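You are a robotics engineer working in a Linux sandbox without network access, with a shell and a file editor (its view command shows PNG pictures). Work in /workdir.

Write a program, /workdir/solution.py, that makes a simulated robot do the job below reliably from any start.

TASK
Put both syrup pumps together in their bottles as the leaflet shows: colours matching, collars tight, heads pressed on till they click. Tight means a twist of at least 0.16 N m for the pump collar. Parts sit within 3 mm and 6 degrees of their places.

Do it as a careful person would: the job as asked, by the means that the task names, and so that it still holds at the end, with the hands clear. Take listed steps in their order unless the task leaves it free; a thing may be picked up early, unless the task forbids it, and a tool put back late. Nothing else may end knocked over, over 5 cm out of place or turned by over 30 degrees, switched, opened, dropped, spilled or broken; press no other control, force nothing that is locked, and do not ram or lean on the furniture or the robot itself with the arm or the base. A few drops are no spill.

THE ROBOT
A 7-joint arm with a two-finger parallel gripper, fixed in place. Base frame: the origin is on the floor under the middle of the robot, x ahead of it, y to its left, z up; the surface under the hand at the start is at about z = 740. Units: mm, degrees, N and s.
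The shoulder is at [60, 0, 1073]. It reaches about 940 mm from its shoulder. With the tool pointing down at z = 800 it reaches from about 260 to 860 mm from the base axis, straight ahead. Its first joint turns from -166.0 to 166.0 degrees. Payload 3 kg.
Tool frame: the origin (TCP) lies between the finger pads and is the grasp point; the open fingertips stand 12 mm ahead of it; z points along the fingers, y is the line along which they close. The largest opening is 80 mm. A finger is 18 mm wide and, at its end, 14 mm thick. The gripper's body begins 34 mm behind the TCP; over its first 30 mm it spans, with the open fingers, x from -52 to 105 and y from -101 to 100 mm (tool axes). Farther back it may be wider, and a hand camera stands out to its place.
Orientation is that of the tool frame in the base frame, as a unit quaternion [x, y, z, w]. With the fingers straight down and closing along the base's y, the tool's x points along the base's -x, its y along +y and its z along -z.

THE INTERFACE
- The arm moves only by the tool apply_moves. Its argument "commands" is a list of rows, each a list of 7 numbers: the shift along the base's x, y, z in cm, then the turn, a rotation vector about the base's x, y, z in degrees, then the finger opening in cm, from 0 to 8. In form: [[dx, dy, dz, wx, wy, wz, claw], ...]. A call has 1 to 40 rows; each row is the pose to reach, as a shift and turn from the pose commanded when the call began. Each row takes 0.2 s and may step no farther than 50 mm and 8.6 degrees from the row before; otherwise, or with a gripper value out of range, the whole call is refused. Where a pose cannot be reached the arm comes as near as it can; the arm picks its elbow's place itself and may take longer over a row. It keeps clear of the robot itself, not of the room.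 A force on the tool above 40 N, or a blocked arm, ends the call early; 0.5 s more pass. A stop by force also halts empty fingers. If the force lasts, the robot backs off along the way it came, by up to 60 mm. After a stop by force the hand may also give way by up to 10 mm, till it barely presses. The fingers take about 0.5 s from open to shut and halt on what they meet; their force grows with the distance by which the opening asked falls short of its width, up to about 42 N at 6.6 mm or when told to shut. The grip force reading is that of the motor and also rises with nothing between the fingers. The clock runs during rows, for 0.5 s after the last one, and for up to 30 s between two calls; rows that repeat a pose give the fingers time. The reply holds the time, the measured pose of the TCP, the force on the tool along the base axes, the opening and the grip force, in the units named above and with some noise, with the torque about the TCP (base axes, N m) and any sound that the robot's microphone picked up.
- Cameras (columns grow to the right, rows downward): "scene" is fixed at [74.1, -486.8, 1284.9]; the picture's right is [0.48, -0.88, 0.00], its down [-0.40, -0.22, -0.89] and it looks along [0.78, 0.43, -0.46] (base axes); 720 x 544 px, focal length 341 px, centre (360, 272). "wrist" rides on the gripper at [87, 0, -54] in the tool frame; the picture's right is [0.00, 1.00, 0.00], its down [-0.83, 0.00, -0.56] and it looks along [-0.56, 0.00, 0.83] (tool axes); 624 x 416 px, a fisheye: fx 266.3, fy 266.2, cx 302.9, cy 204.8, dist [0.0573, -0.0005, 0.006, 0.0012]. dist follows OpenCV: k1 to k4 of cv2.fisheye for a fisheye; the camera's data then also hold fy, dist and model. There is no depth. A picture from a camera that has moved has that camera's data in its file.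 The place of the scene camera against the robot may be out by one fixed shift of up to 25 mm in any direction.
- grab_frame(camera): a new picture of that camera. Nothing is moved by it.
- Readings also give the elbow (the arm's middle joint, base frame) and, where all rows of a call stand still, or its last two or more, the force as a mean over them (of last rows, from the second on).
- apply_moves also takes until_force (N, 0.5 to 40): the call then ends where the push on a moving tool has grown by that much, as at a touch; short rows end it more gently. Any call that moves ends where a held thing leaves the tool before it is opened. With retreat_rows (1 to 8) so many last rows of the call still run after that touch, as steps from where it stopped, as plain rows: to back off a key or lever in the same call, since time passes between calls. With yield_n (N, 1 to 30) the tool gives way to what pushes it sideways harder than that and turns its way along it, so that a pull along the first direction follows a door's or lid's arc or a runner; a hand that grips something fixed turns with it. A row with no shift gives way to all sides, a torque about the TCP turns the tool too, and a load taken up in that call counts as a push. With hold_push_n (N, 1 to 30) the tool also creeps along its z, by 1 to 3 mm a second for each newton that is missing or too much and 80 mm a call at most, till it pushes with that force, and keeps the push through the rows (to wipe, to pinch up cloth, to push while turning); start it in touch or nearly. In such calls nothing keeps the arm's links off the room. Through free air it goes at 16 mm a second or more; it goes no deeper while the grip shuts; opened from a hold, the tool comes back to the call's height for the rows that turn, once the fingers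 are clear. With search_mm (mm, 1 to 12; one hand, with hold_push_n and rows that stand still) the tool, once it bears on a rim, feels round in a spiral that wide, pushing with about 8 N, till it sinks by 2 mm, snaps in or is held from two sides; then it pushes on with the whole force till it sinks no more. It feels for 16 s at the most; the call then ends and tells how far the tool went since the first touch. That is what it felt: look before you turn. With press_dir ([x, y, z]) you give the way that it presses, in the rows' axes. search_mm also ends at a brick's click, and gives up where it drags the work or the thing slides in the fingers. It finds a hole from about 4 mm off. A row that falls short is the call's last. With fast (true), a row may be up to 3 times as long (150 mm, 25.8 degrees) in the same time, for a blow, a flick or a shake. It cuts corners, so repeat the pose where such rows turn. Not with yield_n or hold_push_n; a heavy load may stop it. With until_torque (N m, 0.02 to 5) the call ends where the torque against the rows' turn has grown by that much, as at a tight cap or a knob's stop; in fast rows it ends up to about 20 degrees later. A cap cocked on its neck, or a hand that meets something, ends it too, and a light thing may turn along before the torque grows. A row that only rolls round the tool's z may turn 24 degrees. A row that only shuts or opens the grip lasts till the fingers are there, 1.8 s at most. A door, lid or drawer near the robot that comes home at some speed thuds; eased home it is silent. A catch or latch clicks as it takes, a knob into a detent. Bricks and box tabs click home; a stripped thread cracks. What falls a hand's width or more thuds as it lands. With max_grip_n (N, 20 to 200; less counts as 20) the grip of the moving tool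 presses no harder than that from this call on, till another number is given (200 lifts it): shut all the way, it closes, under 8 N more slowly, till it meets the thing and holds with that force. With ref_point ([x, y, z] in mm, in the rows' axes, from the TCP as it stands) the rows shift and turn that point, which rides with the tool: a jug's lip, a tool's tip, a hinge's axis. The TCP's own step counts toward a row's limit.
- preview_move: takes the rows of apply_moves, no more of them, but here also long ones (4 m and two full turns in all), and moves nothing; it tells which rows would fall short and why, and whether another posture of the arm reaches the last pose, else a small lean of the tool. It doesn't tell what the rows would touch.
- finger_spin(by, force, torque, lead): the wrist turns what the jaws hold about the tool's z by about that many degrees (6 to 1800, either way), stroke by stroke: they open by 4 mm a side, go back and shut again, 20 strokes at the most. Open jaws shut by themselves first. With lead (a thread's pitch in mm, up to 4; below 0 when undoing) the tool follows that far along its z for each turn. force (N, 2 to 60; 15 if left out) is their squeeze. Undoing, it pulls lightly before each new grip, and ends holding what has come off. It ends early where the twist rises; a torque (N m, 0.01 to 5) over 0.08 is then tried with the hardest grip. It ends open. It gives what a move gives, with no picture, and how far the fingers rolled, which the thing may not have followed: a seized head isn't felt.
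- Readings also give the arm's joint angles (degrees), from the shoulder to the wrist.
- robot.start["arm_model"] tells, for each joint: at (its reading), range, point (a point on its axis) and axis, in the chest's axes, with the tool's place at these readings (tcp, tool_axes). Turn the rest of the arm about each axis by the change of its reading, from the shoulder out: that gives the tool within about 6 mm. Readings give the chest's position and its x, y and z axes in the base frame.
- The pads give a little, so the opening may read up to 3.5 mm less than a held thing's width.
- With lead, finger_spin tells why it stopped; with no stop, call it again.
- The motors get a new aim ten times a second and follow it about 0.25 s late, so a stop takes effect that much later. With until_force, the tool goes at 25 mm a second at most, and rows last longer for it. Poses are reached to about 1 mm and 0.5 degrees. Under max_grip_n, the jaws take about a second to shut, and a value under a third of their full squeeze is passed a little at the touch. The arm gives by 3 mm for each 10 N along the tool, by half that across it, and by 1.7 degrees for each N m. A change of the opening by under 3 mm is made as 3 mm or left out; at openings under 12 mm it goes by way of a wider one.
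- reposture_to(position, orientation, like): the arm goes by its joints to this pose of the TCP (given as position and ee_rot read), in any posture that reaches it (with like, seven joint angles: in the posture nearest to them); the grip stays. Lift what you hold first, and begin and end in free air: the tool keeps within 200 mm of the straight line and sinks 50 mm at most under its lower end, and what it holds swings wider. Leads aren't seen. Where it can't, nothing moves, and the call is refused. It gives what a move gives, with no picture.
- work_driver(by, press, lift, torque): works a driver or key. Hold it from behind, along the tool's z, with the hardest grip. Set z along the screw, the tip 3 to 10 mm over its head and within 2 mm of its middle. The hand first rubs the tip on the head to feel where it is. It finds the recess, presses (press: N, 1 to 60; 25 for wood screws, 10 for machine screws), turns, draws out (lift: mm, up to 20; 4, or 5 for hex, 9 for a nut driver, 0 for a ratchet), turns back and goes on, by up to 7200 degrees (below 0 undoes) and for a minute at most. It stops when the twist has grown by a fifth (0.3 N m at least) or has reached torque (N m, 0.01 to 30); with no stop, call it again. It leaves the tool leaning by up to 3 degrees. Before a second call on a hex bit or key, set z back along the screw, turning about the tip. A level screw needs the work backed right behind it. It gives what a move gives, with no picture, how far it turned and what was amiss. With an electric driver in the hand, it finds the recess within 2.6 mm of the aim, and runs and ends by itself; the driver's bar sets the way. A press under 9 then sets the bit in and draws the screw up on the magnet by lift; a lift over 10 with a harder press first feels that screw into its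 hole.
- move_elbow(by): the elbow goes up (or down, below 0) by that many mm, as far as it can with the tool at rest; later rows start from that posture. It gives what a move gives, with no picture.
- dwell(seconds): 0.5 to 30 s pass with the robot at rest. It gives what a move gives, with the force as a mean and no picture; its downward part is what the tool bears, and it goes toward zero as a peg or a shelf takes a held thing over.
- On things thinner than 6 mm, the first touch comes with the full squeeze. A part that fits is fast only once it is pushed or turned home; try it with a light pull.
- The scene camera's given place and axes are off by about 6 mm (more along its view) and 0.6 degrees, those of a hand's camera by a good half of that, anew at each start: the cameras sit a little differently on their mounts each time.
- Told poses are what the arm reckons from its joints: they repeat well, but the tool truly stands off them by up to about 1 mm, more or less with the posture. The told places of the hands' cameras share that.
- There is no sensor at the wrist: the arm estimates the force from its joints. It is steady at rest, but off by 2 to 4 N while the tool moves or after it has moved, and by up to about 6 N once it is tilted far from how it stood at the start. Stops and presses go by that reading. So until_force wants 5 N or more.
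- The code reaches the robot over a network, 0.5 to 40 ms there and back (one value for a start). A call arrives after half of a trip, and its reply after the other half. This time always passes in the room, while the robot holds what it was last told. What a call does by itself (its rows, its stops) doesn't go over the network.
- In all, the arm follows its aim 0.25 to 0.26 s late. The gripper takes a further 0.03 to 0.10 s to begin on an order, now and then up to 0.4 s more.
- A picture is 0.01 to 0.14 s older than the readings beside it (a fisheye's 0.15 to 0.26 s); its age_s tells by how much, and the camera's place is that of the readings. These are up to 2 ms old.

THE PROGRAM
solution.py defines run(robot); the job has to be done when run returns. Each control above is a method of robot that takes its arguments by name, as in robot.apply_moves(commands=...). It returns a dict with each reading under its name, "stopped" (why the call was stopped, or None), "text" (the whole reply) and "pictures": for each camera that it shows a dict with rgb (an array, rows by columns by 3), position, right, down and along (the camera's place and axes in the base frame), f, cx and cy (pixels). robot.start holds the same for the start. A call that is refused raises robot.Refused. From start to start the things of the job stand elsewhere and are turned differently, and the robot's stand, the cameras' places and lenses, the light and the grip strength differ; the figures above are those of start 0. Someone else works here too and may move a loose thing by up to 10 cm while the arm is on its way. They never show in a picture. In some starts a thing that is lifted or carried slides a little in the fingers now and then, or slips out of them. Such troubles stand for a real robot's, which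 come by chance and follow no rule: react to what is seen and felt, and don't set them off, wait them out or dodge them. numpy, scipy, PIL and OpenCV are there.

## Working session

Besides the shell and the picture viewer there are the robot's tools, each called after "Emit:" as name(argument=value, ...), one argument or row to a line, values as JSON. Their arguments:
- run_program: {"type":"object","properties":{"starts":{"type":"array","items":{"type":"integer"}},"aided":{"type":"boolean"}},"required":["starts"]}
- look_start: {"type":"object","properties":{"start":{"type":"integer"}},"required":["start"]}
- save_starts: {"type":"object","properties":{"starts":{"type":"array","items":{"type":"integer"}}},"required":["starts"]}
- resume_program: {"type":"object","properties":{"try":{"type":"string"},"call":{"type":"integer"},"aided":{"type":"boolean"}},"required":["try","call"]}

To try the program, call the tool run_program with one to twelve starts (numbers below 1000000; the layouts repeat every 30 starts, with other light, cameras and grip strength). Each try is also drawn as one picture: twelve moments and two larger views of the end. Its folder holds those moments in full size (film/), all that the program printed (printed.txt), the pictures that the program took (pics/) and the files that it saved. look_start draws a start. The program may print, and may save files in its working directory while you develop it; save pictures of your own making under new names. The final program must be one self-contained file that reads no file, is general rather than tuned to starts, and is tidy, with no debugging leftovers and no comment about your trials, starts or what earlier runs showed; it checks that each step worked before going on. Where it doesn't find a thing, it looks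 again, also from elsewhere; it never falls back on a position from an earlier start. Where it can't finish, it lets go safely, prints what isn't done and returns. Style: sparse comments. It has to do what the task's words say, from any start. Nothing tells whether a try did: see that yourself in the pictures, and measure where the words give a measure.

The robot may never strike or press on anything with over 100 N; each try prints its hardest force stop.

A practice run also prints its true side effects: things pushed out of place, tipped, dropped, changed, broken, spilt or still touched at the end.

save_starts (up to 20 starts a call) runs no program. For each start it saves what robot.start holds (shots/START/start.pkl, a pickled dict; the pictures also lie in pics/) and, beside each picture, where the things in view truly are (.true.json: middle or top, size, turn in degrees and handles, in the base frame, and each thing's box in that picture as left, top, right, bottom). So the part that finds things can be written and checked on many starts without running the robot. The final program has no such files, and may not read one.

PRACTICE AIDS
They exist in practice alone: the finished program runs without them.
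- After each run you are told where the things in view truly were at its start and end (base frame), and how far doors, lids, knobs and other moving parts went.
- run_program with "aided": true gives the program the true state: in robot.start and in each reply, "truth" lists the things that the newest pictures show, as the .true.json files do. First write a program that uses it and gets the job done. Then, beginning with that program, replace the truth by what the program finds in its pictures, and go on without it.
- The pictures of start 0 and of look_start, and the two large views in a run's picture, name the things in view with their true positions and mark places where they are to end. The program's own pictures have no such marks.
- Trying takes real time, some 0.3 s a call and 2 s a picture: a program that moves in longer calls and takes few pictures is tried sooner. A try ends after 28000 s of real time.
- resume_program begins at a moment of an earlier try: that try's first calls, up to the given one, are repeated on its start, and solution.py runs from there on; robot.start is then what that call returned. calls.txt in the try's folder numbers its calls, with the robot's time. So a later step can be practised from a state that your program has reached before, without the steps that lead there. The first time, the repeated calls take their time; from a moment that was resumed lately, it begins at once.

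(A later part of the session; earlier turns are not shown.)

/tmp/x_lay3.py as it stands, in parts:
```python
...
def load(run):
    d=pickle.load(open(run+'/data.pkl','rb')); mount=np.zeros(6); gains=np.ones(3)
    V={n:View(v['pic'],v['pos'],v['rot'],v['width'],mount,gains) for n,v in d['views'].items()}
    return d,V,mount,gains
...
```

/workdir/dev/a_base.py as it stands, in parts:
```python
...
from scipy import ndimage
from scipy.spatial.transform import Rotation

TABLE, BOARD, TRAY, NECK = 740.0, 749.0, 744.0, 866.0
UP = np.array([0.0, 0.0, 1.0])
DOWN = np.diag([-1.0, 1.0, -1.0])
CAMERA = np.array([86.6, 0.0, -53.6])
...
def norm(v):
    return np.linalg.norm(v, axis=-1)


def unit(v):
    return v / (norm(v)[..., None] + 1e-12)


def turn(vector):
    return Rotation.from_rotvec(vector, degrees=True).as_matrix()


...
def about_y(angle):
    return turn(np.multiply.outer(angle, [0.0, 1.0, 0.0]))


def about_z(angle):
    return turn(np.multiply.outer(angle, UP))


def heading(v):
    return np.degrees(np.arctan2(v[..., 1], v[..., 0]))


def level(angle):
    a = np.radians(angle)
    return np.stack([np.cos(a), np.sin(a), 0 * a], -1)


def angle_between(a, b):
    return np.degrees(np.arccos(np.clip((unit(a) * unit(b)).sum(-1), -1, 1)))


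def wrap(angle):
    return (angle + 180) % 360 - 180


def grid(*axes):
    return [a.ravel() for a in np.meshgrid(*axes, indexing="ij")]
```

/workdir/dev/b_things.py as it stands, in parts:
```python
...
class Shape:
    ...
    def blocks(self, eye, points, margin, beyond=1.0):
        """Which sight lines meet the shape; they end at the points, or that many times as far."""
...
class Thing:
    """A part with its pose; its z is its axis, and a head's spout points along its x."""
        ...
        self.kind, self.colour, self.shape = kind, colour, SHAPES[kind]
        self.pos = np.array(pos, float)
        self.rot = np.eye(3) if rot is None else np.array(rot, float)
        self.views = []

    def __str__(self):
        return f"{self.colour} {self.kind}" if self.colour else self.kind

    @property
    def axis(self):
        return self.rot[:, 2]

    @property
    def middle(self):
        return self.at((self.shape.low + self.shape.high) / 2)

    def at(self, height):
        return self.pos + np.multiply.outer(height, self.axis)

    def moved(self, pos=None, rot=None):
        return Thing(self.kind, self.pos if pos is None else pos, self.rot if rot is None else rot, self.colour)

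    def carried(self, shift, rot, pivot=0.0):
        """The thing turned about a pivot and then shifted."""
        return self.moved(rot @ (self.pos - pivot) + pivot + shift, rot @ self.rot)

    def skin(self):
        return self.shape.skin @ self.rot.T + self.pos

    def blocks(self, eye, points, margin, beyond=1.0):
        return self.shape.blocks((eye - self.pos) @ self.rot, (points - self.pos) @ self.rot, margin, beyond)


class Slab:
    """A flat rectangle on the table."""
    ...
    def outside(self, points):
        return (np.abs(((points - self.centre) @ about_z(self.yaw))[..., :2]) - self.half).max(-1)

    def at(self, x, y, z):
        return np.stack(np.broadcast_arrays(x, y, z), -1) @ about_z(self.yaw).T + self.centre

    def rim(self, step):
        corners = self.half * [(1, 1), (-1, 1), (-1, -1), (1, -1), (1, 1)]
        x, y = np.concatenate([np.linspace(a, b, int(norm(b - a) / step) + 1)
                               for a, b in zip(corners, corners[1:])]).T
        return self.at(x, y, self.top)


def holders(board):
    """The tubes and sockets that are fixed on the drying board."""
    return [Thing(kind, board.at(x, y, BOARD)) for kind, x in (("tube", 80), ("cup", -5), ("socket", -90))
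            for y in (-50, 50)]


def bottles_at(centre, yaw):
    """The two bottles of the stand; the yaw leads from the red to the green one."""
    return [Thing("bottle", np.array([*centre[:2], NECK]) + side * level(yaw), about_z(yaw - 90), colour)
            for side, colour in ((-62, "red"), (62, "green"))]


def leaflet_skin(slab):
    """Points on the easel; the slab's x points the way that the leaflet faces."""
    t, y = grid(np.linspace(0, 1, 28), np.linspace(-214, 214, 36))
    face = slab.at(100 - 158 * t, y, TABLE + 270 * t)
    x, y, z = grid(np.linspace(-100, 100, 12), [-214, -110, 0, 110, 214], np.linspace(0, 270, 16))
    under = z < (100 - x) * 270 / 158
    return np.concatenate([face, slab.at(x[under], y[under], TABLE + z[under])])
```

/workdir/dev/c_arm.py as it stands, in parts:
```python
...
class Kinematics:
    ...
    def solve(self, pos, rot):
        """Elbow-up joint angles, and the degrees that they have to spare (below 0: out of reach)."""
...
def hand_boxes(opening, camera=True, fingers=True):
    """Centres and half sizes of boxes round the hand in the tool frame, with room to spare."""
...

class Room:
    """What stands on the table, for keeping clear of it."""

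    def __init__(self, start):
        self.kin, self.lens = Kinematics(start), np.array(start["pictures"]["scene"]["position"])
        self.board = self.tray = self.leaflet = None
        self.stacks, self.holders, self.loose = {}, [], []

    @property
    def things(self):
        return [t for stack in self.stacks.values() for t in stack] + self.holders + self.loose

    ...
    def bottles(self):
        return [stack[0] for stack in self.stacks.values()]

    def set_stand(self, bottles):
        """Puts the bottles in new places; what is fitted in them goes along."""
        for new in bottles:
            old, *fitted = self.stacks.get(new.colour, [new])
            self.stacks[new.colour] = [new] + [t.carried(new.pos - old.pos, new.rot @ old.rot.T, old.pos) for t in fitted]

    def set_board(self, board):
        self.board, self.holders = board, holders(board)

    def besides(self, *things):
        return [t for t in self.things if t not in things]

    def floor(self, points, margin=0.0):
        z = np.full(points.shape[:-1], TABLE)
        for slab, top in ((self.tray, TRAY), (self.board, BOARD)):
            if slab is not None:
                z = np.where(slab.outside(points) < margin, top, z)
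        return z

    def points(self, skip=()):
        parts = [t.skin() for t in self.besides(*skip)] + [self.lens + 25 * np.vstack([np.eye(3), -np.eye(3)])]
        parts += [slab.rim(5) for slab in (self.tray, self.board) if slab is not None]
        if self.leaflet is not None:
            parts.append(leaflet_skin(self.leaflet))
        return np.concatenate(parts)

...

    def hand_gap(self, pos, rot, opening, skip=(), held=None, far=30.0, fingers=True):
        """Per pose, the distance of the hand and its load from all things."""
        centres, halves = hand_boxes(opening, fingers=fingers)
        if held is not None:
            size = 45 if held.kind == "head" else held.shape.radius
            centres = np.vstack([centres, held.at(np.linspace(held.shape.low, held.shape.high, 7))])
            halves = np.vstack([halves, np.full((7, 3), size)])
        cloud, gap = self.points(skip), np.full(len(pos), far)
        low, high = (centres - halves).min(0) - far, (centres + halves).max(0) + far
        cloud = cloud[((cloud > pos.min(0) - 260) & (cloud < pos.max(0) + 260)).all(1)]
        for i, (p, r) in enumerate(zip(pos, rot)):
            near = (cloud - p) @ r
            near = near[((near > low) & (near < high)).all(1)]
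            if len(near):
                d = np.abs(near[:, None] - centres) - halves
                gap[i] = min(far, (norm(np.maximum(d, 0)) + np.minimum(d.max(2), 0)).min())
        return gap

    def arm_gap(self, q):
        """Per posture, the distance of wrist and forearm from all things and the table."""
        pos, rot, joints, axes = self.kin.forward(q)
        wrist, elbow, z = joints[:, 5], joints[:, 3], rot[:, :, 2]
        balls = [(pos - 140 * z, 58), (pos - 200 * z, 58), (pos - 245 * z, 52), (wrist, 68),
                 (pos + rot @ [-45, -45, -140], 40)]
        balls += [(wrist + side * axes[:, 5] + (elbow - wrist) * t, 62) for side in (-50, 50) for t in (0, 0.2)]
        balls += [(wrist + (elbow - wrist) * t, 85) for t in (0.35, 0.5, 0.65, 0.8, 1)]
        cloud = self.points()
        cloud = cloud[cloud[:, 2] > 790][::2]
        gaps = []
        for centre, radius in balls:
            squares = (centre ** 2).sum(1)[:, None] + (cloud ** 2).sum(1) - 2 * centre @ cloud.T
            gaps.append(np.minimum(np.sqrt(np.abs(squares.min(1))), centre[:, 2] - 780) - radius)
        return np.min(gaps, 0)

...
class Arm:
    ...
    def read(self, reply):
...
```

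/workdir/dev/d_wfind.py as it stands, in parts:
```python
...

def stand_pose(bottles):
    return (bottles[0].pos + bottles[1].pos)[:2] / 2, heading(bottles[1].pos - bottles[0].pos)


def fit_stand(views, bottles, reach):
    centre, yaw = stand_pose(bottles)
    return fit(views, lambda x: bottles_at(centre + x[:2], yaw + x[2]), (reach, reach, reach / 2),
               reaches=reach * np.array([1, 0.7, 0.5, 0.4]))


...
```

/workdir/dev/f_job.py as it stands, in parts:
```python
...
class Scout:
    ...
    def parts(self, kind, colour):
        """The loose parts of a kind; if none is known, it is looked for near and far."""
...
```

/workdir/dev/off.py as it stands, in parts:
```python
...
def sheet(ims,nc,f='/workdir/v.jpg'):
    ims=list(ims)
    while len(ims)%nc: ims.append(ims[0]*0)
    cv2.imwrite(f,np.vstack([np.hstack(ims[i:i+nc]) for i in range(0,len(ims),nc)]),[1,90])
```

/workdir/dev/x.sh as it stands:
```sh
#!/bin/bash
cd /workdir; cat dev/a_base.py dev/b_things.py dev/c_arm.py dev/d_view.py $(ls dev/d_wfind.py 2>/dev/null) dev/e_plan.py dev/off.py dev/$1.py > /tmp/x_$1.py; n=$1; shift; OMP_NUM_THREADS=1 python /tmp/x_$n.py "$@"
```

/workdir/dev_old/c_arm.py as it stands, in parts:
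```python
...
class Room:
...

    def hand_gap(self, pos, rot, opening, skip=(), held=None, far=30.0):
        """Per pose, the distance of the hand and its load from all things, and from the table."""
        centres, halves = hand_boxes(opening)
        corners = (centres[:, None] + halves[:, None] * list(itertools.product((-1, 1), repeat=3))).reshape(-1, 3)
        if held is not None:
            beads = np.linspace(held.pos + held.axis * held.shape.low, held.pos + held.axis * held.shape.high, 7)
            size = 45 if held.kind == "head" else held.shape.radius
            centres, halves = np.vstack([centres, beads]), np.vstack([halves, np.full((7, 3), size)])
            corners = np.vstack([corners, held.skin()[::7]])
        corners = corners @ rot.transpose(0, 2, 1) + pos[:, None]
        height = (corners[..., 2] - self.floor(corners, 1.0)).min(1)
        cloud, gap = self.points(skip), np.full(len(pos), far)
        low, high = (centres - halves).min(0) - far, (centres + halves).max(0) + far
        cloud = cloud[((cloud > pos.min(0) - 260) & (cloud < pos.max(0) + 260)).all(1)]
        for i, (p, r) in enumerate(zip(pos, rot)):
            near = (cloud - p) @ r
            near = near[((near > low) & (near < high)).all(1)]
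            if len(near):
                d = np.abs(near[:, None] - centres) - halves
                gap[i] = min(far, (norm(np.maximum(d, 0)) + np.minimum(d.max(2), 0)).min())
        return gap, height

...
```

```bash
cd /workdir && rm -rf dev_old && cp -r dev dev_old && python - <<'EOF'
import re
p='dev/c_arm.py'; s=open(p).read()
old=s[s.index('class Room:'):s.index('    @property\n    def things')]
new='''def box_gap(cloud, pos, rot, centres, halves, far):
    """Per tool pose, the distance of boxes that ride on the tool from a cloud of points."""
    gap, low, high = np.full(len(pos), far), (centres - halves).min(0) - far, (centres + halves).max(0) + far
    cloud = cloud[((cloud > pos.min(0) - 220) & (cloud < pos.max(0) + 220)).all(1)].T
    for i, (p, r) in enumerate(zip(pos, rot)):
        near = r.T @ (cloud - p[:, None])
        near = near[:, ((near > low[:, None]) & (near < high[:, None])).all(0)]
        if near.size:
            d = np.abs(near - centres[..., None]) - halves[..., None]
            gap[i] = min(far, (np.sqrt((np.maximum(d, 0) ** 2).sum(1)) + np.minimum(d.max(1), 0)).min())
    return gap


class Room:
    """What stands on the table, for keeping clear of it."""

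    def __init__(self, start):
        self.kin, self.lens = Kinematics(start), np.array(start["pictures"]["scene"]["position"])
        self.board = self.tray = self.plate = self.leaflet = None
        self.stacks, self.holders, self.loose = {}, [], []

    @property
    def slabs(self):
        return [slab for slab in (self.plate, self.tray, self.board) if slab is not None]

'''
s=s.replace(old,new)
s=s.replace('''            self.stacks[new.colour] = [new] + [t.carried(new.pos - old.pos, new.rot @ old.rot.T, old.pos) for t in fitted]
''','''            fitted = [t.carried(new.pos - old.pos, new.rot @ old.rot.T, old.pos) for t in fitted]
            self.stacks[new.colour] = [new, *fitted]
        self.plate = Slab(*stand_pose(bottles), (240, 120), TRAY)
''')
s=s.replace('''        for slab, top in ((self.tray, TRAY), (self.board, BOARD)):
            if slab is not None:
                z = np.where(slab.outside(points) < margin, top, z)
''','''        for slab in self.slabs:
            z = np.where(slab.outside(points) < margin, slab.top, z)
''')
s=s.replace('''        parts += [slab.rim(5) for slab in (self.tray, self.board) if slab is not None]
        if self.leaflet is not None:
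            parts.append(leaflet_skin(self.leaflet))
''','''        if self.leaflet is not None:
            parts += [leaflet_skin(self.leaflet), self.tray.rim(4) + 9 * UP, self.board.rim(4)]
''')
old=s[s.index('    def hand_gap('):s.index('    def arm_gap')]
new='''    def hand_gap(self, pos, rot, opening, skip=(), held=None, far=30.0):
        """Per pose, the distance of the hand and its load from all things."""
        centres, halves = hand_boxes(opening)
        if held is not None:
            size = 45 if held.kind == "head" else held.shape.radius
            centres = np.vstack([centres, held.at(np.linspace(held.shape.low, held.shape.high, 7))])
            halves = np.vstack([halves, np.full((7, 3), size)])
        return box_gap(self.points(skip), pos, rot, centres, halves, far)

'''
s=s.replace(old,new)
open(p,'w').write(s)
p='dev/d_wfind.py'; s=open(p).read()
old=s[s.index('def stand_pose'):s.index('def fit_stand')]
s=s.replace(old,''); open(p,'w').write(s)
p='dev/b_things.py'; s=open(p).read()
s=s.replace('def leaflet_skin',old+'def leaflet_skin'); open(p,'w').write(s)
EOF
grep -n "TRAY" dev/d_wfind.py dev/f_job.py dev/c_arm.py
cat > dev/e_plan.py <<'EOF'
# ---------------------------------------------------------------- grasps

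# heights along a part's axis: the best one to hold it at, and the lowest from which it can be fitted
HOLDS = {"barrel": (-15, -30), "spring": (27, 22), "plunger": (42, 26), "collar": (35, 33), "head": (18, 0)}
# height of a part's origin: at home, where it may first catch, while its place is looked at, and low enough to let go
PLACES = {
    "barrel": (866, 974, 992, 914),
    "spring": (838, 880, 896, 875),
    "plunger": (868, 880, 896, 875),
    "collar": (854, 887, 945, 864),
    "head": (906, 918, 936, 915),
}
RUN_IN = 40.0


class Grasp:
    def __init__(self, part, pos, rot, width, opening):
        self.part, self.pos, self.rot, self.width, self.opening = part, pos, rot, width, opening
        self.cost = 0.0


def in_tool(part, pos, rot):
    return part.carried(-pos, rot.T, pos)


def posture_cost(room, pos, rot, now=None):
    q, spare = room.kin.solve(pos, rot)
    gap = room.arm_gap(q)
    cost = np.maximum(0, 20 - spare) / 4 + np.maximum(0, 45 - gap) / 10
    if now is not None:
        cost += np.abs(q - now).max(1) / 150
    return np.where((spare > 3) & (gap > 8), cost, np.inf)


def hidden_share(part, eyes, others):
    """How much of the part each eye finds hidden, or set against other things."""
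    points = part.skin()[::len(part.shape.skin) // 12]
    hidden, crowded = np.zeros((2, len(eyes), len(points)), bool)
    for other in others:
        if norm(other.middle - part.middle) < 170:
            hidden |= other.blocks(eyes[:, None], points, 1)
            crowded |= other.blocks(eyes[:, None], points, 3, 9)
    return hidden.mean(1) + 0.3 * crowded.mean(1)


def placings(room, held, bottle, now=None):
    """Tool rotations that set the held part upright into a bottle, with their costs."""
    yaws = heading(bottle.rot[:, 0]) + (np.zeros(1) if held.kind == "head" else np.arange(0, 360, 15.0))
    rot = about_z(yaws) @ held.rot.T
    home, _, high, low = PLACES[held.kind]
    pos = np.array([*bottle.pos[:2], max(home, low - 8)]) - rot @ held.pos
    costs = posture_cost(room, np.vstack([pos, pos + (high - low + 8) * UP]), np.vstack([rot, rot]), now)
    gap = np.min([box_gap(room.points(room.stacks[bottle.colour][1:]), pos, rot, *hand_boxes(0, fingers=False), 30.0),
                  room.hand_gap(pos, rot, 2 * held.shape.radius + 16, skip=room.stacks[bottle.colour])], 0)
    return rot, costs.reshape(2, -1).mean(0) * 1.5 + np.where(gap < 2, np.inf, (30 - gap) / 10)


def approaches(part, fitting):
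    """Tool poses round a part with its width between the pads, the tool's lean against its axis, and a cost."""
    best, lowest = HOLDS[part.kind]
    spins = np.arange(0.0, 360, 10) if abs(part.axis[2]) > 0.7 else \
        heading(UP @ part.rot) + np.add.outer([0, 180], np.arange(-24.0, 25, 6)).ravel()
    spin, lean = grid(spins, np.arange(-90.0, 91, 5) if fitting else np.arange(-180.0, 180, 5))
    rot = part.rot @ about_z(spin) @ about_y(-lean) @ DOWN
    tilt, roll = angle_between(rot[:, :, 2], -UP), np.abs(rot[:, 2, 1])
    heights = best + np.arange(-90.0, 40, 2)
    i, height = grid(np.flatnonzero((tilt < 51) & (roll < 0.45)), heights[heights >= (lowest if fitting else -200)])
    cos, sin = np.cos(np.radians(lean[i])), np.abs(np.sin(np.radians(lean[i])))
    radius, bottom, top = part.shape.solid.T[..., None]
    middle, reach = height - 2 * cos, 10 * np.abs(cos) + 9 * sin
    overlap = np.minimum(top, middle + reach) - np.maximum(bottom, middle - reach)
    widest = (radius * (overlap > -1.5)).max(0)
    length = (np.maximum(overlap, 0) * (radius == widest)).sum(0)
    cost = (tilt / 25 + 12 * roll)[i] + np.maximum(14 - length, 0) / 3 + np.minimum(np.abs(height - best) / 6, 2.5)
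    if fitting:
        cost += np.abs(lean[i]) / (4 if part.kind == "collar" else 12) + 1.5 * (lean[i] < -40)
    if part.kind == "head":
        spout = np.abs(np.sin(np.radians(spin[i])))
        cost += np.where((spout > 0.5) & (widest > 15), np.inf, 6 * spout)
    keep = (length > 7.9) & np.isfinite(cost)
    return part.at(height[keep]), rot[i[keep]], 2 * widest[keep], lean[i[keep]], cost[keep]


def grasps(room, part, now, fitting, skip, enough):
    """The grasps that are free of all things, the likely best first, as long as their cost is below enough()."""
    pos, rot, width, lean, cost = approaches(part, fitting)
    skip = [part, *skip]
    for batch in np.array_split(np.argsort(cost), len(cost) // 150 + 1):
        if not len(batch) or cost[batch[0]] >= enough():
            return
        for size in np.unique(width[batch]):
            i = batch[width[batch] == size]
            rise = np.maximum(0, 1.2 - room.height(pos[i], rot[i], size + 8))
            pos[i] += rise[:, None] * unit(UP - rot[i, 2, 1:2] * rot[i, :, 1])
            gap = np.minimum(room.hand_gap(pos[i], rot[i], size + 8, skip, far=1.0),
                             box_gap(part.skin(), pos[i], rot[i], *hand_boxes(0, fingers=False), 1.0))
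            cost[i] += np.where((gap < 1) | (rise > 10.5), np.inf, rise / 4)
        batch = batch[cost[batch] < enough()]
        if not len(batch):
            continue
        cost[batch] += posture_cost(room, pos[batch], rot[batch], now)
        cost[batch] += 3 * hidden_share(part, pos[batch] + rot[batch] @ (CAMERA - RUN_IN * UP), room.besides(*skip))
        for i, spare in itertools.product(batch[np.argsort(cost[batch])], (9, 6.5, 4)):
            grasp = Grasp(part, pos[i], rot[i], width[i], width[i] + 2 * spare)
            grasp.cost = cost[i] + (9 - spare) / 2
            if grasp.cost >= enough():
                continue
            way = pos[i] + np.vstack([np.outer([0, -13, -26, -RUN_IN], rot[i, :, 2]), np.outer([20, 45, 70], UP)])
            rots = np.tile(rot[i], (len(way), 1, 1))
            gap = room.hand_gap(way, rots, grasp.opening, skip, far=8.0).min()
            grasp.cost += (8 - gap) ** 2 / 10
            if gap > 1 and grasp.cost < enough() and room.height(way[:1], rots[:1], grasp.opening)[0] > 0.5:
                yield grasp, lean[i]


def can_work(room, grasp):
    ends = grasp.pos + [-RUN_IN * grasp.rot[:, 2], 70 * UP]
    return np.isfinite(posture_cost(room, ends, np.array([grasp.rot] * 2))).all()


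def best_grasp(room, part, bottle, now, skip=()):
    """The grasp that best suits both the taking and the fitting, if there is one."""
    best, limit, place_costs = None, 25.0, {}
    for way_round in [part] + [part.flipped()] * (part.kind == "spring"):
        for grasp, lean in grasps(room, way_round, now, True, [part, *skip], lambda: limit - 0.5):
            held = in_tool(way_round, grasp.pos, grasp.rot)
            key = lean, round((held.pos @ held.axis) / 15), part.kind == "head" and round(heading(held.rot[1]))
            if key not in place_costs:
                place_costs[key] = placings(room, held, bottle)[1].min()
            grasp.cost += place_costs[key]
            if grasp.cost < limit and can_work(room, grasp):
                best, limit, grasp.lean = grasp, grasp.cost, lean
    if best: log("  grasp", part, "cost %.1f" % best.cost, "lean", best.lean, "h", (best.pos - best.part.pos) @ best.part.axis, "open", best.opening, best.pos, best.rot[:, 2] * 10, best.rot[:, 0] * 10)
    return best


def free_spots(room, part):
    """Poses of the part on flat and empty ground amid the work, the best first."""
    corners = np.vstack([slab.rim(100) for slab in (*room.slabs, room.leaflet)])[:, :2].astype(np.float32)
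    hull, skin = cv2.convexHull(corners), (part.skin() - part.middle)[::5]
    x, y = grid(*[np.arange(a, b, 20.0) for a, b in zip(corners.min(0), corners.max(0))])
    places = np.array([(*p, 0) for p in zip(x, y) if cv2.pointPolygonTest(hull, p, True) > 25])
    cloud = room.points([part])
    low, tall = (KDTree(points[:, :2]) for points in (cloud, cloud[cloud[:, 2] > 795]))
    spots = []
    for yaw in np.arange(0, 360, 30.0):
        feet = places[:, None] + skin @ about_z(yaw).T
        floor, gap = room.floor(feet, 3.0), low.query(feet[..., :2])[0].min(1)
        cost = -np.minimum(gap, 40) / 8 - np.minimum(tall.query(places[:, :2])[0], 130) / 15
        cost += norm((places - part.middle)[:, :2]) / 150 + abs(wrap(yaw)) / 120
        for i in np.flatnonzero((np.ptp(floor, axis=1) == 0) & (gap > 16)):
            spots.append((cost[i], places[i] + (floor[i, 0] - skin[:, 2].min()) * UP, yaw))
    for _, middle, yaw in sorted(spots, key=lambda spot: spot[0]):
        yield part.carried(middle - part.middle, about_z(yaw), part.middle)


def best_move(room, part, bottle, now, skip=()):
    """A grasp, and a pose in which to lay the part down so that it can be fitted from there."""
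    upended, found, limit = part.axis[2] < -0.7, [], 25.0
    for grasp, lean in grasps(room, part, now, False, skip, lambda: limit):
        if (not upended or 125 < abs(lean) < 145) and can_work(room, grasp):
            found.append((grasp, lean))
            limit = min(limit, grasp.cost + 1) * (len(found) < 20)
    for grasp, lean in sorted(found, key=lambda f: f[0].cost)[:3]:
        laid = part.carried(0, turn(90 * np.sign(lean) * upended * grasp.rot[:, 1]), part.middle)
        held = in_tool(part, grasp.pos, grasp.rot)
        room.loose.remove(part)
        try:
            for spot in itertools.islice(free_spots(room, laid), 0, 240, 3):
                rot = spot.rot @ held.rot.T
                end = Grasp(spot, spot.pos - rot @ held.pos, rot, grasp.width, grasp.width + 14)
                end.pos += UP * max(0.5, 1.5 - room.height(end.pos[None], rot[None], end.opening)[0])
                if room.hand_gap(end.pos[None], rot[None], end.opening)[0] > 8 and can_work(room, end):
                    if best_grasp(room, spot, bottle, now):
                        return grasp, end
        finally:
            room.loose.append(part)
    return None


EOF
python - <<'EOF'
p='/workdir/dev/a_base.py'; s=open(p).read()
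s=s.replace("from scipy.spatial.transform","from scipy.spatial import KDTree\nfrom scipy.spatial.transform"); open(p,'w').write(s)
p='/workdir/dev/b_things.py'; s=open(p).read()
s=s.replace('''    def skin(self):''','''    def flipped(self):
        return self.carried(0, turn(180 * self.rot[:, 0]), self.middle)

    def skin(self):'''); open(p,'w').write(s)
EOF
cat > dev/g3.py <<'EOF'
import glob
VERB=len(sys.argv)>3
def log(*a):
    if VERB: print(*a)
def layout(n):
    T={}
    for f in glob.glob(f'shots/{n}/pics/*.true.json'):
        j=json.load(open(f)); j=j if isinstance(j,list) else j.get('things',j)
        for t in j: T[(t['name'],tuple(t['centre']))]=t
    return lambda k:[t for t in T.values() if k in t['name']]
def make_room(n,rng):
    g=layout(n); room=Room(pickle.load(open(f'shots/{n}/start.pkl','rb')))
    st=g('stand')[0]; room.set_stand(bottles_at(st['centre'],st['yaw']))
    yaw=(g('leaflet') or g('board') or g('tray'))[0]['yaw']; f=level(yaw-90); s=level(yaw)
    c0=np.array(st['centre'])*[1,1,0]
    if g('board'): bc=g('board')[0]['centre']
    else:
        P=[np.array(t['centre'])+f*o for k,o in(('barrel',80),('spring',-5),('plunger',-90)) for t in g(k)]
        best=-1e9
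        for _ in range(300):
            c=np.mean(P,0)+rng.normal(0,25,3); H=holders(Slab(c,yaw+90,(300,280),BOARD))
            gap=min(norm((np.array(t['centre'])-h.pos)[:2])-(30 if 'barrel' in k else 24) for k in('barrel','spring','plunger') for t in g(k) for h in H)
            gap=min(gap,8)-norm((c-np.mean(P,0))[:2])/20
            if gap>best: best,bc=gap,c
    room.set_board(Slab(bc,yaw+90,(300,280),BOARD))
    tc=g('tray')[0]['centre'] if g('tray') else (np.mean([t['centre'] for t in g('collar')],0)-60*f if len(g('collar'))==2 else c0+s*290*np.sign((c0-bc)@s))
    room.tray=Slab(tc,yaw+90,(300,280),TRAY)
    lc=g('leaflet')[0]['centre'] if g('leaflet') else c0-300*f
    room.leaflet=Slab(lc,yaw-90,(193,420),1005)
    for k in('barrel','spring','plunger'):
        for j,t in enumerate(g(k)):
            col=('red' if 'red' in t['name'] else 'green') if k=='plunger' else None
            opts=[]
            for sg in rng.permutation([-90,90]):
                p=Thing(k,[0,0,0],about_z(t['yaw']+sg)@about_y(min(t['tilt'],180-t['tilt'])) if t['tilt']>30 else None,col); p=p.moved(np.array(t['centre'])-p.middle)
                sk=p.skin(); p=p.moved(p.pos+UP*(room.floor(sk)-sk[:,2]).max()) if not g('board') else p
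                opts.append((min(3,KDTree(np.vstack([x.skin() for x in room.things])).query(p.skin())[0].min()),-len(opts),p))
            room.loose.append(max(opts)[2])
    for y,col in((-50,'red'),(50,'green')):
        room.loose.append(Thing('collar',room.tray.at(-60.,y,TRAY)))
        room.loose.append(Thing('head',room.tray.at(70.,y,TRAY),about_z(yaw-90),col))
    return room
if sys.argv[1:]:
  q=np.array([0,20,0,100,0,60,0.])
  for n in eval(sys.argv[1]):
    if n==19: continue
    room=make_room(n,np.random.default_rng(int(sys.argv[2])*100+n)); o='%2d'%n
    for kind,colour in itertools.product(PLACES,('red','green')):
        t=time.time(); parts=[p for p in room.loose if p.kind==kind and p.colour in(None,colour)]; b=room.stacks[colour][0]
        G=[(best_grasp(room,p,b,q),p) for p in parts]; G=[x for x in G if x[0]]
        if G:
            gr,p=min(G,key=lambda x:x[0].cost); o+=' %s%2d/%3d'%(kind[0],gr.cost,gr.lean)+('^' if kind=='barrel' and (gr.pos-p.pos)@p.axis>0 else ' ')
        elif parts:
            M=[(best_move(room,p,b,q),p) for p in parts]; M=[x for x in M if x[0]]
            if M: (gr,e),p=M[0]; o+=' MOVE%d,h%d'%(gr.cost,(gr.pos-p.pos)@p.axis)
            else: p=parts[0]; o+=' FAIL'+kind[0]+str(((p.middle-room.board.centre)@about_z(room.board.yaw))[:2].round())
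        else: p=None; o+=' -       '
        if p: room.loose.remove(p)
        room.stacks[colour].append(Thing(kind,[*b.pos[:2],PLACES[kind][0]],b.rot)); 
        if time.time()-t>4: o+='(%ds)'%(time.time()-t)
    print(o,flush=True)
EOF
time dev/x.sh g3 "[0,4]" 0 v
```

```text
dev/f_job.py:90:            tray, board = find_slab(views, "blue", TRAY, centre), find_slab(views, "wood", BOARD, centre)
dev/c_arm.py:102:        self.plate = Slab(*stand_pose(bottles), (240, 120), TRAY)
  grasp barrel cost 17.7 lean 65.0 h -14.042033421686265 open 31.6 [ 579.1 -356.9  773.6] [-4.3  1.  -9. ] [-7.9 -5.3  3.2]
  grasp barrel cost 19.6 lean 75.0 h -14.058276572759176 open 31.6 [407.8 336.  763.5] [-3.1  1.5 -9.4] [-0.1  9.9  1.6]
  grasp spring cost 1.3 lean 0.0 h 27.0 open 33.4 [ 632. -247.  776.] [  0.   0. -10.] [-10.   0.   0.]
  grasp spring cost 11.2 lean 15.0 h 35.0 open 33.4 [ 522. -228.  784.] [ 0.9  2.4 -9.7] [-3.3 -9.1 -2.6]
  grasp spring cost 11.2 lean 15.0 h 35.0 open 33.4 [ 522. -228.  784.] [ 0.9  2.4 -9.7] [-3.3 -9.1 -2.6]
  grasp red plunger cost 0.2 lean 0.0 h 42.0 open 29.0 [ 687. -160.  791.] [  0.   0. -10.] [-8.7  5.   0. ]
  grasp green plunger cost 0.3 lean 0.0 h 42.0 open 29.0 [ 766. -262.  791.] [  0.   0. -10.] [-9.8 -1.7  0. ]
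  grasp collar cost 1.2 lean 0.0 h 33.0 open 61.0 [670.9 378.9 777. ] [  0.   0. -10.] [-5.  -8.7  0. ]
  grasp collar cost 1.2 lean 0.0 h 33.0 open 61.0 [669.1 279.  777. ] [  0.   0. -10.] [-7.7 -6.4  0. ]
  grasp collar cost 1.2 lean 0.0 h 33.0 open 61.0 [670.9 378.9 777. ] [  0.   0. -10.] [-5.  -8.7  0. ]
  grasp red head cost 1.9 lean 0.0 h 18.0 open 52.0 [540.9 381.2 762. ] [  0.   0. -10.] [10.  -0.2  0. ]
  grasp green head cost 2.4 lean 0.0 h 18.0 open 52.0 [539.1 281.2 762. ] [  0.   0. -10.] [10.  -0.2  0. ]
 0 b17/ 65 (5s) MOVE6,h-104(23s) s 1/  0 (6s) s11/ 15 (5s) p 0/  0  p 0/  0  c 1/  0  c 1/  0  h 1/  0  h 2/  0 
  grasp barrel cost 10.2 lean 55.0 h 19.00000000000001 open 41.6 [ 620.9 -106.6  766.8] [-0.5 -5.  -8.7] [-0.9 -8.6  5. ]
  grasp barrel cost 19.8 lean 90.0 h -28.37082935210987 open 36.6 [ 625.7 -282.1  769.5] [-2.2  0.4 -9.7] [ 2.1 -9.7 -0.9]
  grasp barrel cost 19.9 lean 90.0 h -28.37082935210987 open 36.6 [ 625.7 -282.1  769.5] [-2.2  0.4 -9.7] [ 2.1 -9.7 -0.9]
  grasp spring cost 6.5 lean 5.0 h 33.0 open 33.4 [ 553. -201.  782.] [  0.    0.9 -10. ] [ -0.  -10.   -0.9]
  grasp spring cost 0.2 lean 0.0 h 27.0 open 33.4 [ 707. -144.  776.] [  0.   0. -10.] [-8.7  5.   0. ]
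  grasp spring cost 6.2 lean 5.0 h 33.0 open 33.4 [ 553. -201.  782.] [  0.    0.9 -10. ] [ -0.  -10.   -0.9]
  grasp red plunger cost 8.7 lean 65.0 h 42.57550037117373 open 29.0 [759.  -40.2 756.5] [-0.   3.6 -9.3] [-0.   9.3  3.6]
  grasp green plunger cost 17.7 lean 90.0 h 38.62628652990846 open 29.0 [858.  -99.4 756.8] [ 1.  -0.7 -9.9] [-9.3 -3.6 -0.7]
  grasp collar cost 4.9 lean 5.0 h 33.0 open 61.0 [720.9 430.  777. ] [  0.7   0.6 -10. ] [-7.6 -6.4 -0.9]
  grasp collar cost 1.2 lean 0.0 h 33.0 open 61.0 [719.1 330.  777. ] [  0.   0. -10.] [-6.4 -7.7  0. ]
  grasp collar cost 4.9 lean 5.0 h 33.0 open 61.0 [720.9 430.  777. ] [  0.7   0.6 -10. ] [-7.6 -6.4 -0.9]
  grasp red head cost 3.3 lean 0.0 h 18.0 open 52.0 [590.9 432.3 762. ] [  0.   0. -10.] [-10.    0.2   0. ]
  grasp green head cost 2.3 lean -5.0 h 18.0 open 52.0 [589.1 332.3 762. ] [ -0.9   0.  -10. ] [-10.    0.2   0.9]
 4 b10/ 55^(4s) b19/ 90  s 0/  0 (5s) s 6/  5  p 8/ 65  p17/ 90  c 1/  0  c 4/  5  h 3/  0  h 2/ -5 
real	1m3.645s
user	1m2.964s
sys	0m0.415s
```

```bash
cd /workdir && cat dev/a_base.py dev/b_things.py dev/c_arm.py dev/d_view.py dev/d_wfind.py dev/e_plan.py dev/off.py dev/g3.py > /tmp/p.py && OMP_NUM_THREADS=1 python -m cProfile -s tottime /tmp/p.py "[0,4]" 0 | head -30 | cut -c1-150; nproc
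```

```text
 0 b17/ 65 (5s) MOVE6,h-104(23s) s 1/  0 (7s) s11/ 15 (4s) p 0/  0  p 0/  0  c 1/  0  c 1/  0  h 1/  0  h 2/  0 
 4 b10/ 55^(4s) b19/ 90  s 0/  0 (5s) s 6/  5 (5s) p 8/ 65  p17/ 90  c 1/  0  c 4/  5  h 3/  0  h 2/ -5 
         5194226 function calls (5178127 primitive calls) in 66.508 seconds

   Ordered by: internal time

   ncalls  tottime  percall  cumtime  percall filename:lineno(function)
   406838   30.069    0.000   30.069    0.000 {method 'reduce' of 'numpy.ufunc' objects}
     1353   20.797    0.015   50.308    0.037 p.py:294(box_gap)
     9424    1.344    0.000    2.675    0.000 p.py:244(forward)
      248    1.075    0.004    7.312    0.029 p.py:255(solve)
      248    1.071    0.004    1.875    0.008 p.py:371(arm_gap)
    74539    0.968    0.000    0.968    0.000 p.py:41(turn)
       48    0.722    0.015    0.729    0.015 _kdtree.py:363(query)
     1920    0.629    0.000    1.462    0.001 p.py:194(outside)
     9176    0.616    0.000    1.817    0.000 p.py:45(turn_of)
     9178    0.365    0.000    0.689    0.000 numeric.py:2373(isclose)
     8928    0.349    0.000    0.494    0.000 _linalg.py:557(inv)
    25426    0.345    0.000    0.388    0.000 shape_base.py:380(stack)
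    20495    0.321    0.000    0.321    0.000 p.py:180(skin)
      145    0.292    0.002   60.490    0.417 p.py:1016(grasps)
    13949    0.289    0.000    0.492    0.000 function_base.py:26(linspace)
     8928    0.284    0.000    0.781    0.000 numeric.py:1556(cross)
    58816    0.185    0.000    0.276    0.000 numeric.py:1420(normalize_axis_tuple)
     8184    0.183    0.000    0.224    0.000 _stride_tricks_impl.py:340(_broadcast_to)
      616    0.179    0.000    1.559    0.003 p.py:353(height)
    31653    0.165    0.000    0.215    0.000 _twodim_base_impl.py:176(eye)
    23921    0.158    0.000    0.276    0.000 _linalg.py:2623(norm)
     1312    0.153    0.000    0.297    0.000 p.py:94(blocks)
     6408    0.149    0.000    0.589    0.000 p.py:197(at)
2
```

```bash
cd /workdir && python - <<'EOF'
p='dev/c_arm.py'; s=open(p).read()
old=s[s.index('def box_gap'):s.index('class Room:')]
new='''def box_gap(cloud, pos, rot, centres, halves, far):
    """Per tool pose, the distance of boxes that ride on the tool from a cloud of points."""
    low, high = (centres - halves).min(0) - far, (centres + halves).max(0) + far
    reach = norm(np.maximum(-low, high))
    cloud = cloud[((cloud > pos.min(0) - reach) & (cloud < pos.max(0) + reach)).all(1)]
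    cloud = np.vstack([cloud, [0, 0, 0]]).astype(np.float32)[None]
    centres, halves = (v.T[..., None].astype(np.float32) for v in (centres, halves))
    gap = np.full(len(pos), far)
    for i, (p, r) in enumerate(zip(pos, rot)):
        near = cv2.transform(cloud, np.column_stack([r.T, -p @ r]))
        x, y, z = np.abs(near[cv2.inRange(near, low, high) > 0].T.copy()[:, None] - centres) - halves
        gap[i] = np.maximum(np.maximum(x, y), z).min(initial=far)
    return gap


'''
s=s.replace(old,new); open(p,'w').write(s)
p='dev/e_plan.py'; s=open(p).read()
s=s.replace('"collar": (35, 33)','"collar": (35, 35)')
s=s.replace('''        cost += np.abs(lean[i]) / (4 if part.kind == "collar" else 12) + 1.5 * (lean[i] < -40)''','''        cost += np.abs(lean[i]) / 12 + 1.5 * (lean[i] < -40) + 4 * (part.kind == "collar") * (lean[i] != 0)''')
open(p,'w').write(s)
EOF
(dev/x.sh g3 "range(0,15)" 0 > /tmp/a.txt &  sleep 1; cp dev/g3.py dev/g3b.py; dev/x.sh g3b "range(15,30)" 0 > /tmp/b.txt; wait); cat /tmp/a.txt /tmp/b.txt
```

```text
 0 b17/ 65  MOVE6,h-104(8s) s 1/  0  s11/ 15  p 0/  0  p 0/  0  c 1/  0  c 1/  0  h 1/  0  h 2/  0 
 1 b18/ 75  MOVE4,h-62(5s) s 0/ -5  s 4/-10  p 0/  0  p 0/  0  c 7/ 10  FAILc[ -78. -694.](11s) h 4/  0  h 3/  0 
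 2 b 8/ 70  b14/ 65  s 2/  0  s 3/-20  p 0/  0  p 1/  5  c10/ 15  FAILc[ -59. -616.](10s) FAILh[  71. -616.] h 4/  0 
 3 b17/ 60  b20/ 90  s 0/ -5  FAILs[104.  29.] p 0/  0  p 0/  0  c 1/  0  c 1/  0  h 1/  0  h 1/  0 
 4 b10/ 55^ b20/ 90  s 0/  0  s 6/  5  p 8/ 65  p17/ 90  c 1/  0  c 6/  0  h 3/  0  h 2/ -5 
 5 b 9/ 50  b17/ 55  s 0/  0  s 4/ 25  p 0/  0  p 0/  0  c 2/  0  c10/ 20  h 4/  0  h 2/  0 
 6 b16/ 60^ MOVE14,h-94(6s) s 0/  0  s 0/ -5  FAILp[-247.  -64.](16s) p 0/  0  c 1/  0  c 5/  0  h 2/-10  h 2/  0 
 7 b 9/ 65  b11/ 70  s 0/  0  s 1/  0  p 0/  0  p 0/  0  c 1/  0  c 1/  0  h 1/  0  h 3/  0 
 8 b 7/ 65  MOVE6,h-15(5s) s 2/ -5  -        p10/ 80  p 0/  0  c 1/  0  c 1/  0  h 1/  5  h 1/  0 
 9 b 7/ 55  b 8/ 65  s 0/  0  s 1/ -5  p 0/  0  p 0/  0  c 1/  0  c 1/  0  h 2/  0  h 2/ -5 
10 b17/ 80  b21/ 55^ s 8/-30  s 9/ 75  p 0/  0  p 0/  0  c 1/  0  c 1/  0  h 1/  0  h 1/  0 
11 b 6/ 55  FAILb[141. -56.] s 0/  0  s 7/-30  p 2/  5  p 2/ 15  c 1/  0  c 2/  0  h 2/  0  h 2/ -5 
12 MOVE4,h-104(9s) MOVE10,h-36(6s) s 1/ -5  -        p 0/  0  p 0/  0  c 1/  0  c 1/  0  h 1/  0  h 1/  0 
13 b13/ 55^ b19/-85^ s 0/  0  s 3/  0  p 0/  0  p 0/  0  c 1/  0  c 1/  0  h 1/  0  h 1/  0 
14 b15/ 85  FAILb[ 29. -32.](11s) s 0/  0  s 6/  5  p 0/  0  p 0/  0  c 1/  0  c 8/ 10  h 3/  0  h 3/ -5 
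15 b11/ 75  MOVE9,h-88 s 2/  0  -        p 2/ 15  p13/ 85  c 1/  0  c 1/  0  h 1/  0  h 1/  0 
16 b 9/ 75  b21/-85  s 1/ -5  s 6/  0  p 0/  0  p12/-65  c 1/  0  c10/ 15  h 3/  0  h 2/  0 
17 b 7/ 55  MOVE4,h-14(4s) s 1/ -5  s 4/-25  p 0/  0  p 0/  0  c 1/  0  c 7/ 10  h 2/ -5  h 1/  0 
18 b10/ 50  FAILb[106.   4.](4s) s 3/ -5  s 5/  5  p 6/ 20  p 6/ 20 (4s) c 1/  0  c 4/  0  h 3/  0  h 2/ -5 
20 b 6/ 55  b16/ 65  s 1/  0  s 3/-15  p 0/  0  p 0/  0  c 1/  0  c 1/  0  h 1/  0  h 1/  0 
21 b14/ 55  b19/ 60^ s 0/  0  s 0/  0  p 0/  0  p 0/  0  c 1/  0  c 1/  0  h 1/  0  h 2/  0 
22 b15/-85^ b20/ 80  s 1/  5  s 3/-20  p 0/  0  p 7/ 30 (5s) c 2/  0  c10/ 15  h 4/  0  h 3/  0 
23 b 6/ 60  b11/ 75^ s 0/  0  s 1/ -5  p10/ 55  p 1/ -5  c 1/  0  c 1/  0  h 1/  0  h 1/  0 
24 b21/ 65  b22/ 75  s 0/  0  s 7/  5  p 0/  0  p 0/  0  c 1/  0  c 1/  0  h 1/ -5  h 2/  0 
25 b 9/ 55  b19/-85  s 0/ -5  s 4/ 20  p18/-75  p 1/  5  c 2/  0  c10/ 20  h 4/  0  h 3/  0 
26 b15/ 75  b15/ 90  s 0/  0  s 2/-15  p 0/  0  p 0/  0  c 1/  0  c 1/  0  h 1/  0  h 1/  0 
27 b 8/ 70  b11/-65  s 0/ -5  s 8/ 10  p 0/  0  p 0/  0  c 8/ 10  FAILc[ -42. -656.](7s) FAILh[  88. -656.] h 4/ -5 
28 b19/ 55^ MOVE4,h-102 s 0/  0  s 3/ -5  p 0/  0  p 0/  0  c 1/  0  c 1/  0  h 1/ -5  h 2/ -5 
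29 b13/ 75^ b20/ 65^ s 0/  0  s 0/ -5  p 0/  0  p10/ 65  c 6/  0  FAILc[ -70. -629.](11s) h 6/  0  h 4/  0 
```

```bash
cd /workdir && cat > dev/g4.py <<'EOF'
q=np.array([0,20,0,100,0,60,0.])
for n in (1,2,5,25,27,29): g=layout(n); print(n,[t['centre'] for t in g('collar')+g('head')])
ims=[]
def plot(room,p,name):
    im=np.full((420,420,3),255,np.uint8); c=p.middle
    for P,col in ((room.points(),(0,0,0)),(p.skin(),(0,0,255))):
        for x,y,z in P-c*[1,1,0]: cv2.circle(im,(int(210-y),int(210-x)),1,col if z<800 else (255,0,0),-1)
    cv2.putText(im,name,(3,15),0,.5,(0,0,0)); ims.append(im)
for n,kind in ((11,'barrel'),(14,'barrel'),(18,'barrel'),(3,'spring'),(6,'plunger'),(2,'collar')):
    room=make_room(n,np.random.default_rng(n)); b=room.bottles[1]
    if kind!='barrel': room.loose=[t for t in room.loose if list(PLACES).index(t.kind)>=list(PLACES).index(kind)]
    for p in [t for t in room.loose if t.kind==kind]:
        if not best_grasp(room,p,b,q):
            G=[(round(g.cost,1),l,round((g.pos-p.pos)@p.axis),can_work(room,g)) for g,l in itertools.islice(grasps(room,p,q,False,(),lambda:40),8)]
            print(n,kind,p.middle,G); plot(room,p,'%d'%n)
sheet(ims,3)
EOF
cat > dev/y.sh <<'EOF'
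#!/bin/bash
cd /workdir; (cat dev/a_base.py dev/b_things.py dev/c_arm.py dev/d_view.py dev/d_wfind.py dev/e_plan.py dev/off.py; sed '/^if sys.argv\[1:\]:/,$d' dev/g3.py; cat dev/$1.py) > /tmp/y_$1.py; n=$1; shift; OMP_NUM_THREADS=1 python /tmp/y_$n.py "$@"
EOF
chmod +x dev/y.sh; dev/y.sh g4
```

```text
1 [[720.0, 430.0, 760.0], [720.0, 530.0, 760.0], [605.0, 530.0, 756.0], [605.0, 430.0, 756.0]]
2 [[770.0, 380.0, 760.0], [770.0, 480.0, 760.0], [655.0, 480.0, 756.0], [655.0, 380.0, 756.0]]
5 [[720.0, 380.0, 760.0], [720.0, 480.0, 760.0], [605.0, 480.0, 756.0], [605.0, 380.0, 756.0]]
25 [[720.0, 380.0, 760.0], [720.0, 480.0, 760.0], [605.0, 480.0, 756.0], [605.0, 380.0, 756.0]]
27 [[720.0, 430.0, 760.0], [720.0, 530.0, 760.0], [605.0, 530.0, 756.0], [605.0, 430.0, 756.0]]
29 [[720.0, 430.0, 760.0], [720.0, 530.0, 760.0], [605.0, 530.0, 756.0], [605.0, 430.0, 756.0]]
11 barrel [ 457.  -252.   760.6] []
14 barrel [ 629.  -199.   760.8] [(np.float64(7.7), np.float64(-85.0), -63, np.True_), (np.float64(8.9), np.float64(-85.0), -63, np.True_), (np.float64(11.9), np.float64(-85.0), -63, np.True_), (np.float64(7.3), np.float64(-90.0), -63, np.True_), (np.float64(8.5), np.float64(-90.0), -63, np.True_), (np.float64(11.4), np.float64(-90.0), -63, np.True_), (np.float64(8.1), np.float64(-95.0), -63, np.True_), (np.float64(9.4), np.float64(-95.0), -63, np.True_)]
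18 barrel [ 263.  -536.   760.8] []
3 spring [ 518. -296.  764.] []
6 plunger [ 916.  -173.   764.8] []
2 collar [769.1 480.  760.5] []
```

View /workdir/v.jpg

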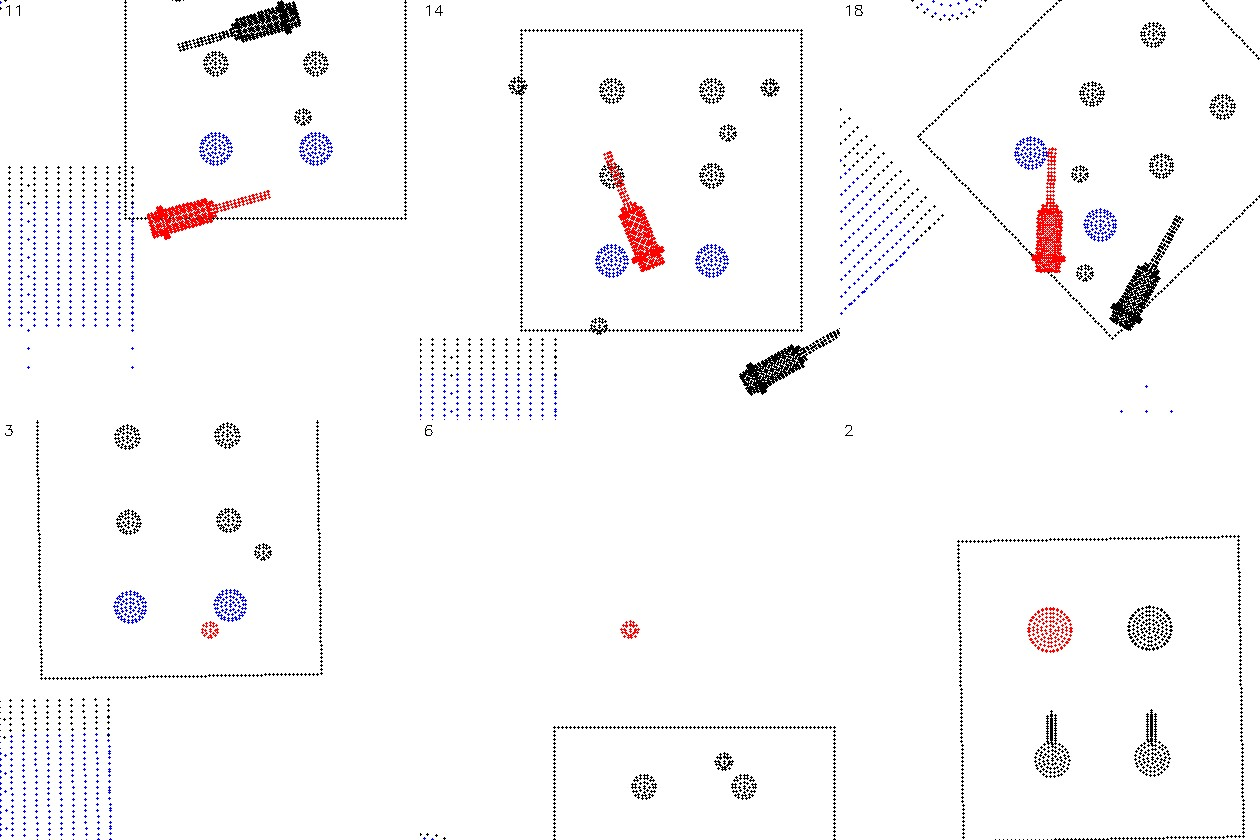

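```bash
cd /workdir && cat > dev/g5.py <<'EOF'
room=make_room(2,np.random.default_rng(2)); print(room.kin.limits.T, room.kin.shoulder)
for P in ([770,480,779.],[916,-173,782.]):
  P=np.array(P); az=heading(P-room.kin.shoulder)
  for cam in (0,180):
    for t in (0,10,20,30,40,50):
        rot=(about_z(az)@about_y(-t)@about_z(cam)@DOWN)[None]
        q,s=room.kin.solve(P[None],rot); print(P,cam,t,rot[0,:,2]*10,q[0].round(),s,room.arm_gap(q))
EOF
dev/y.sh g5
```

```text
[[-164.  -99. -164.    6. -164.  -33. -209.]
 [ 164.   99.  164.  174.  164.  179.  119.]] [  60.1    0.1 1073. ]
[770. 480. 779.] 0 0 [  0.   0. -10.] [34. 99. -0. 30.  0. 92.  0.] [-1.] [-187.6]
[770. 480. 779.] 0 10 [ 1.4  1.  -9.8] [34. 77. -0. 36.  0. 57. -0.] [-1.] [-44.]
[770. 480. 779.] 0 20 [ 2.8  1.9 -9.4] [34. 79. -0. 39.  0. 42. -0.] [9.1] [-59.3]
[770. 480. 779.] 0 30 [ 4.1  2.8 -8.7] [34. 72.  0. 56.  0. 21. -0.] [26.4] [-37.6]
[770. 480. 779.] 0 40 [ 5.3  3.6 -7.7] [34. 72.  0. 63.  0.  5. -0.] [27.2] [-42.2]
[770. 480. 779.] 0 50 [ 6.3  4.3 -6.4] [34. 74.  0. 64. -0. -9. -0.] [24.3] [-60.4]
[770. 480. 779.] 180 0 [  0.   0. -10.] [  34.   99.   -0.   30.    0.   93. -180.] [-1.] [-182.3]
[770. 480. 779.] 180 10 [ 1.4  1.  -9.8] [  34.   77.   -0.   36.    0.   57. -180.] [-1.] [-44.1]
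[770. 480. 779.] 180 20 [ 2.8  1.9 -9.4] [  34.   79.    0.   39.    0.   42. -180.] [9.] [-59.5]
[770. 480. 779.] 180 30 [ 4.1  2.8 -8.7] [  34.   72.    0.   56.   -0.   21. -180.] [26.4] [-37.6]
[770. 480. 779.] 180 40 [ 5.3  3.6 -7.7] [  33.   72.    1.   63.   -3.    5. -178.] [27.2] [-42.6]
[770. 480. 779.] 180 50 [ 6.3  4.3 -6.4] [  34.   74.   -1.   64.   -8.   -9. -172.] [24.4] [-61.2]
[ 916. -173.  782.] 0 0 [  0.   0. -10.] [-11.  99.  -0.  30.   0. 102.   0.] [-1.] [-200.8]
[ 916. -173.  782.] 0 10 [ 1.7 -0.3 -9.8] [-11.  79.  -0.  30.   0.  61.  -0.] [-1.] [-43.7]
[ 916. -173.  782.] 0 20 [ 3.4 -0.7 -9.4] [-11.  75.  -0.  43.   0.  41.  -0.] [-1.] [-22.2]
[ 916. -173.  782.] 0 30 [ 4.9 -1.  -8.7] [-11.  78.  -0.  45.   0.  27.  -0.] [14.5] [-38.7]
[ 916. -173.  782.] 0 40 [ 6.3 -1.3 -7.7] [-11.  76.   0.  54.   0.  10.  -0.] [23.] [-25.4]
[ 916. -173.  782.] 0 50 [ 7.5 -1.5 -6.4] [-11.  78.   0.  56.   0.  -4.  -0.] [21.] [-37.2]
[ 916. -173.  782.] 180 0 [  0.   0. -10.] [ -11.   87.   -0.   30.    0.   91. -180.] [-1.] [-80.4]
[ 916. -173.  782.] 180 10 [ 1.7 -0.3 -9.8] [ -11.   83.   -0.   30.    0.   63. -180.] [-1.] [-64.]
[ 916. -173.  782.] 180 20 [ 3.4 -0.7 -9.4] [ -11.   75.   -0.   43.    0.   41. -180.] [-1.] [-22.3]
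[ 916. -173.  782.] 180 30 [ 4.9 -1.  -8.7] [ -11.   78.    0.   44.   -0.   27. -180.] [14.5] [-38.8]
[ 916. -173.  782.] 180 40 [ 6.3 -1.3 -7.7] [ -12.   76.    1.   54.   -2.   10. -179.] [23.] [-25.3]
[ 916. -173.  782.] 180 50 [ 7.5 -1.5 -6.4] [ -13.   78.    0.   56.   -9.   -4. -172.] [20.9] [-36.8]
```

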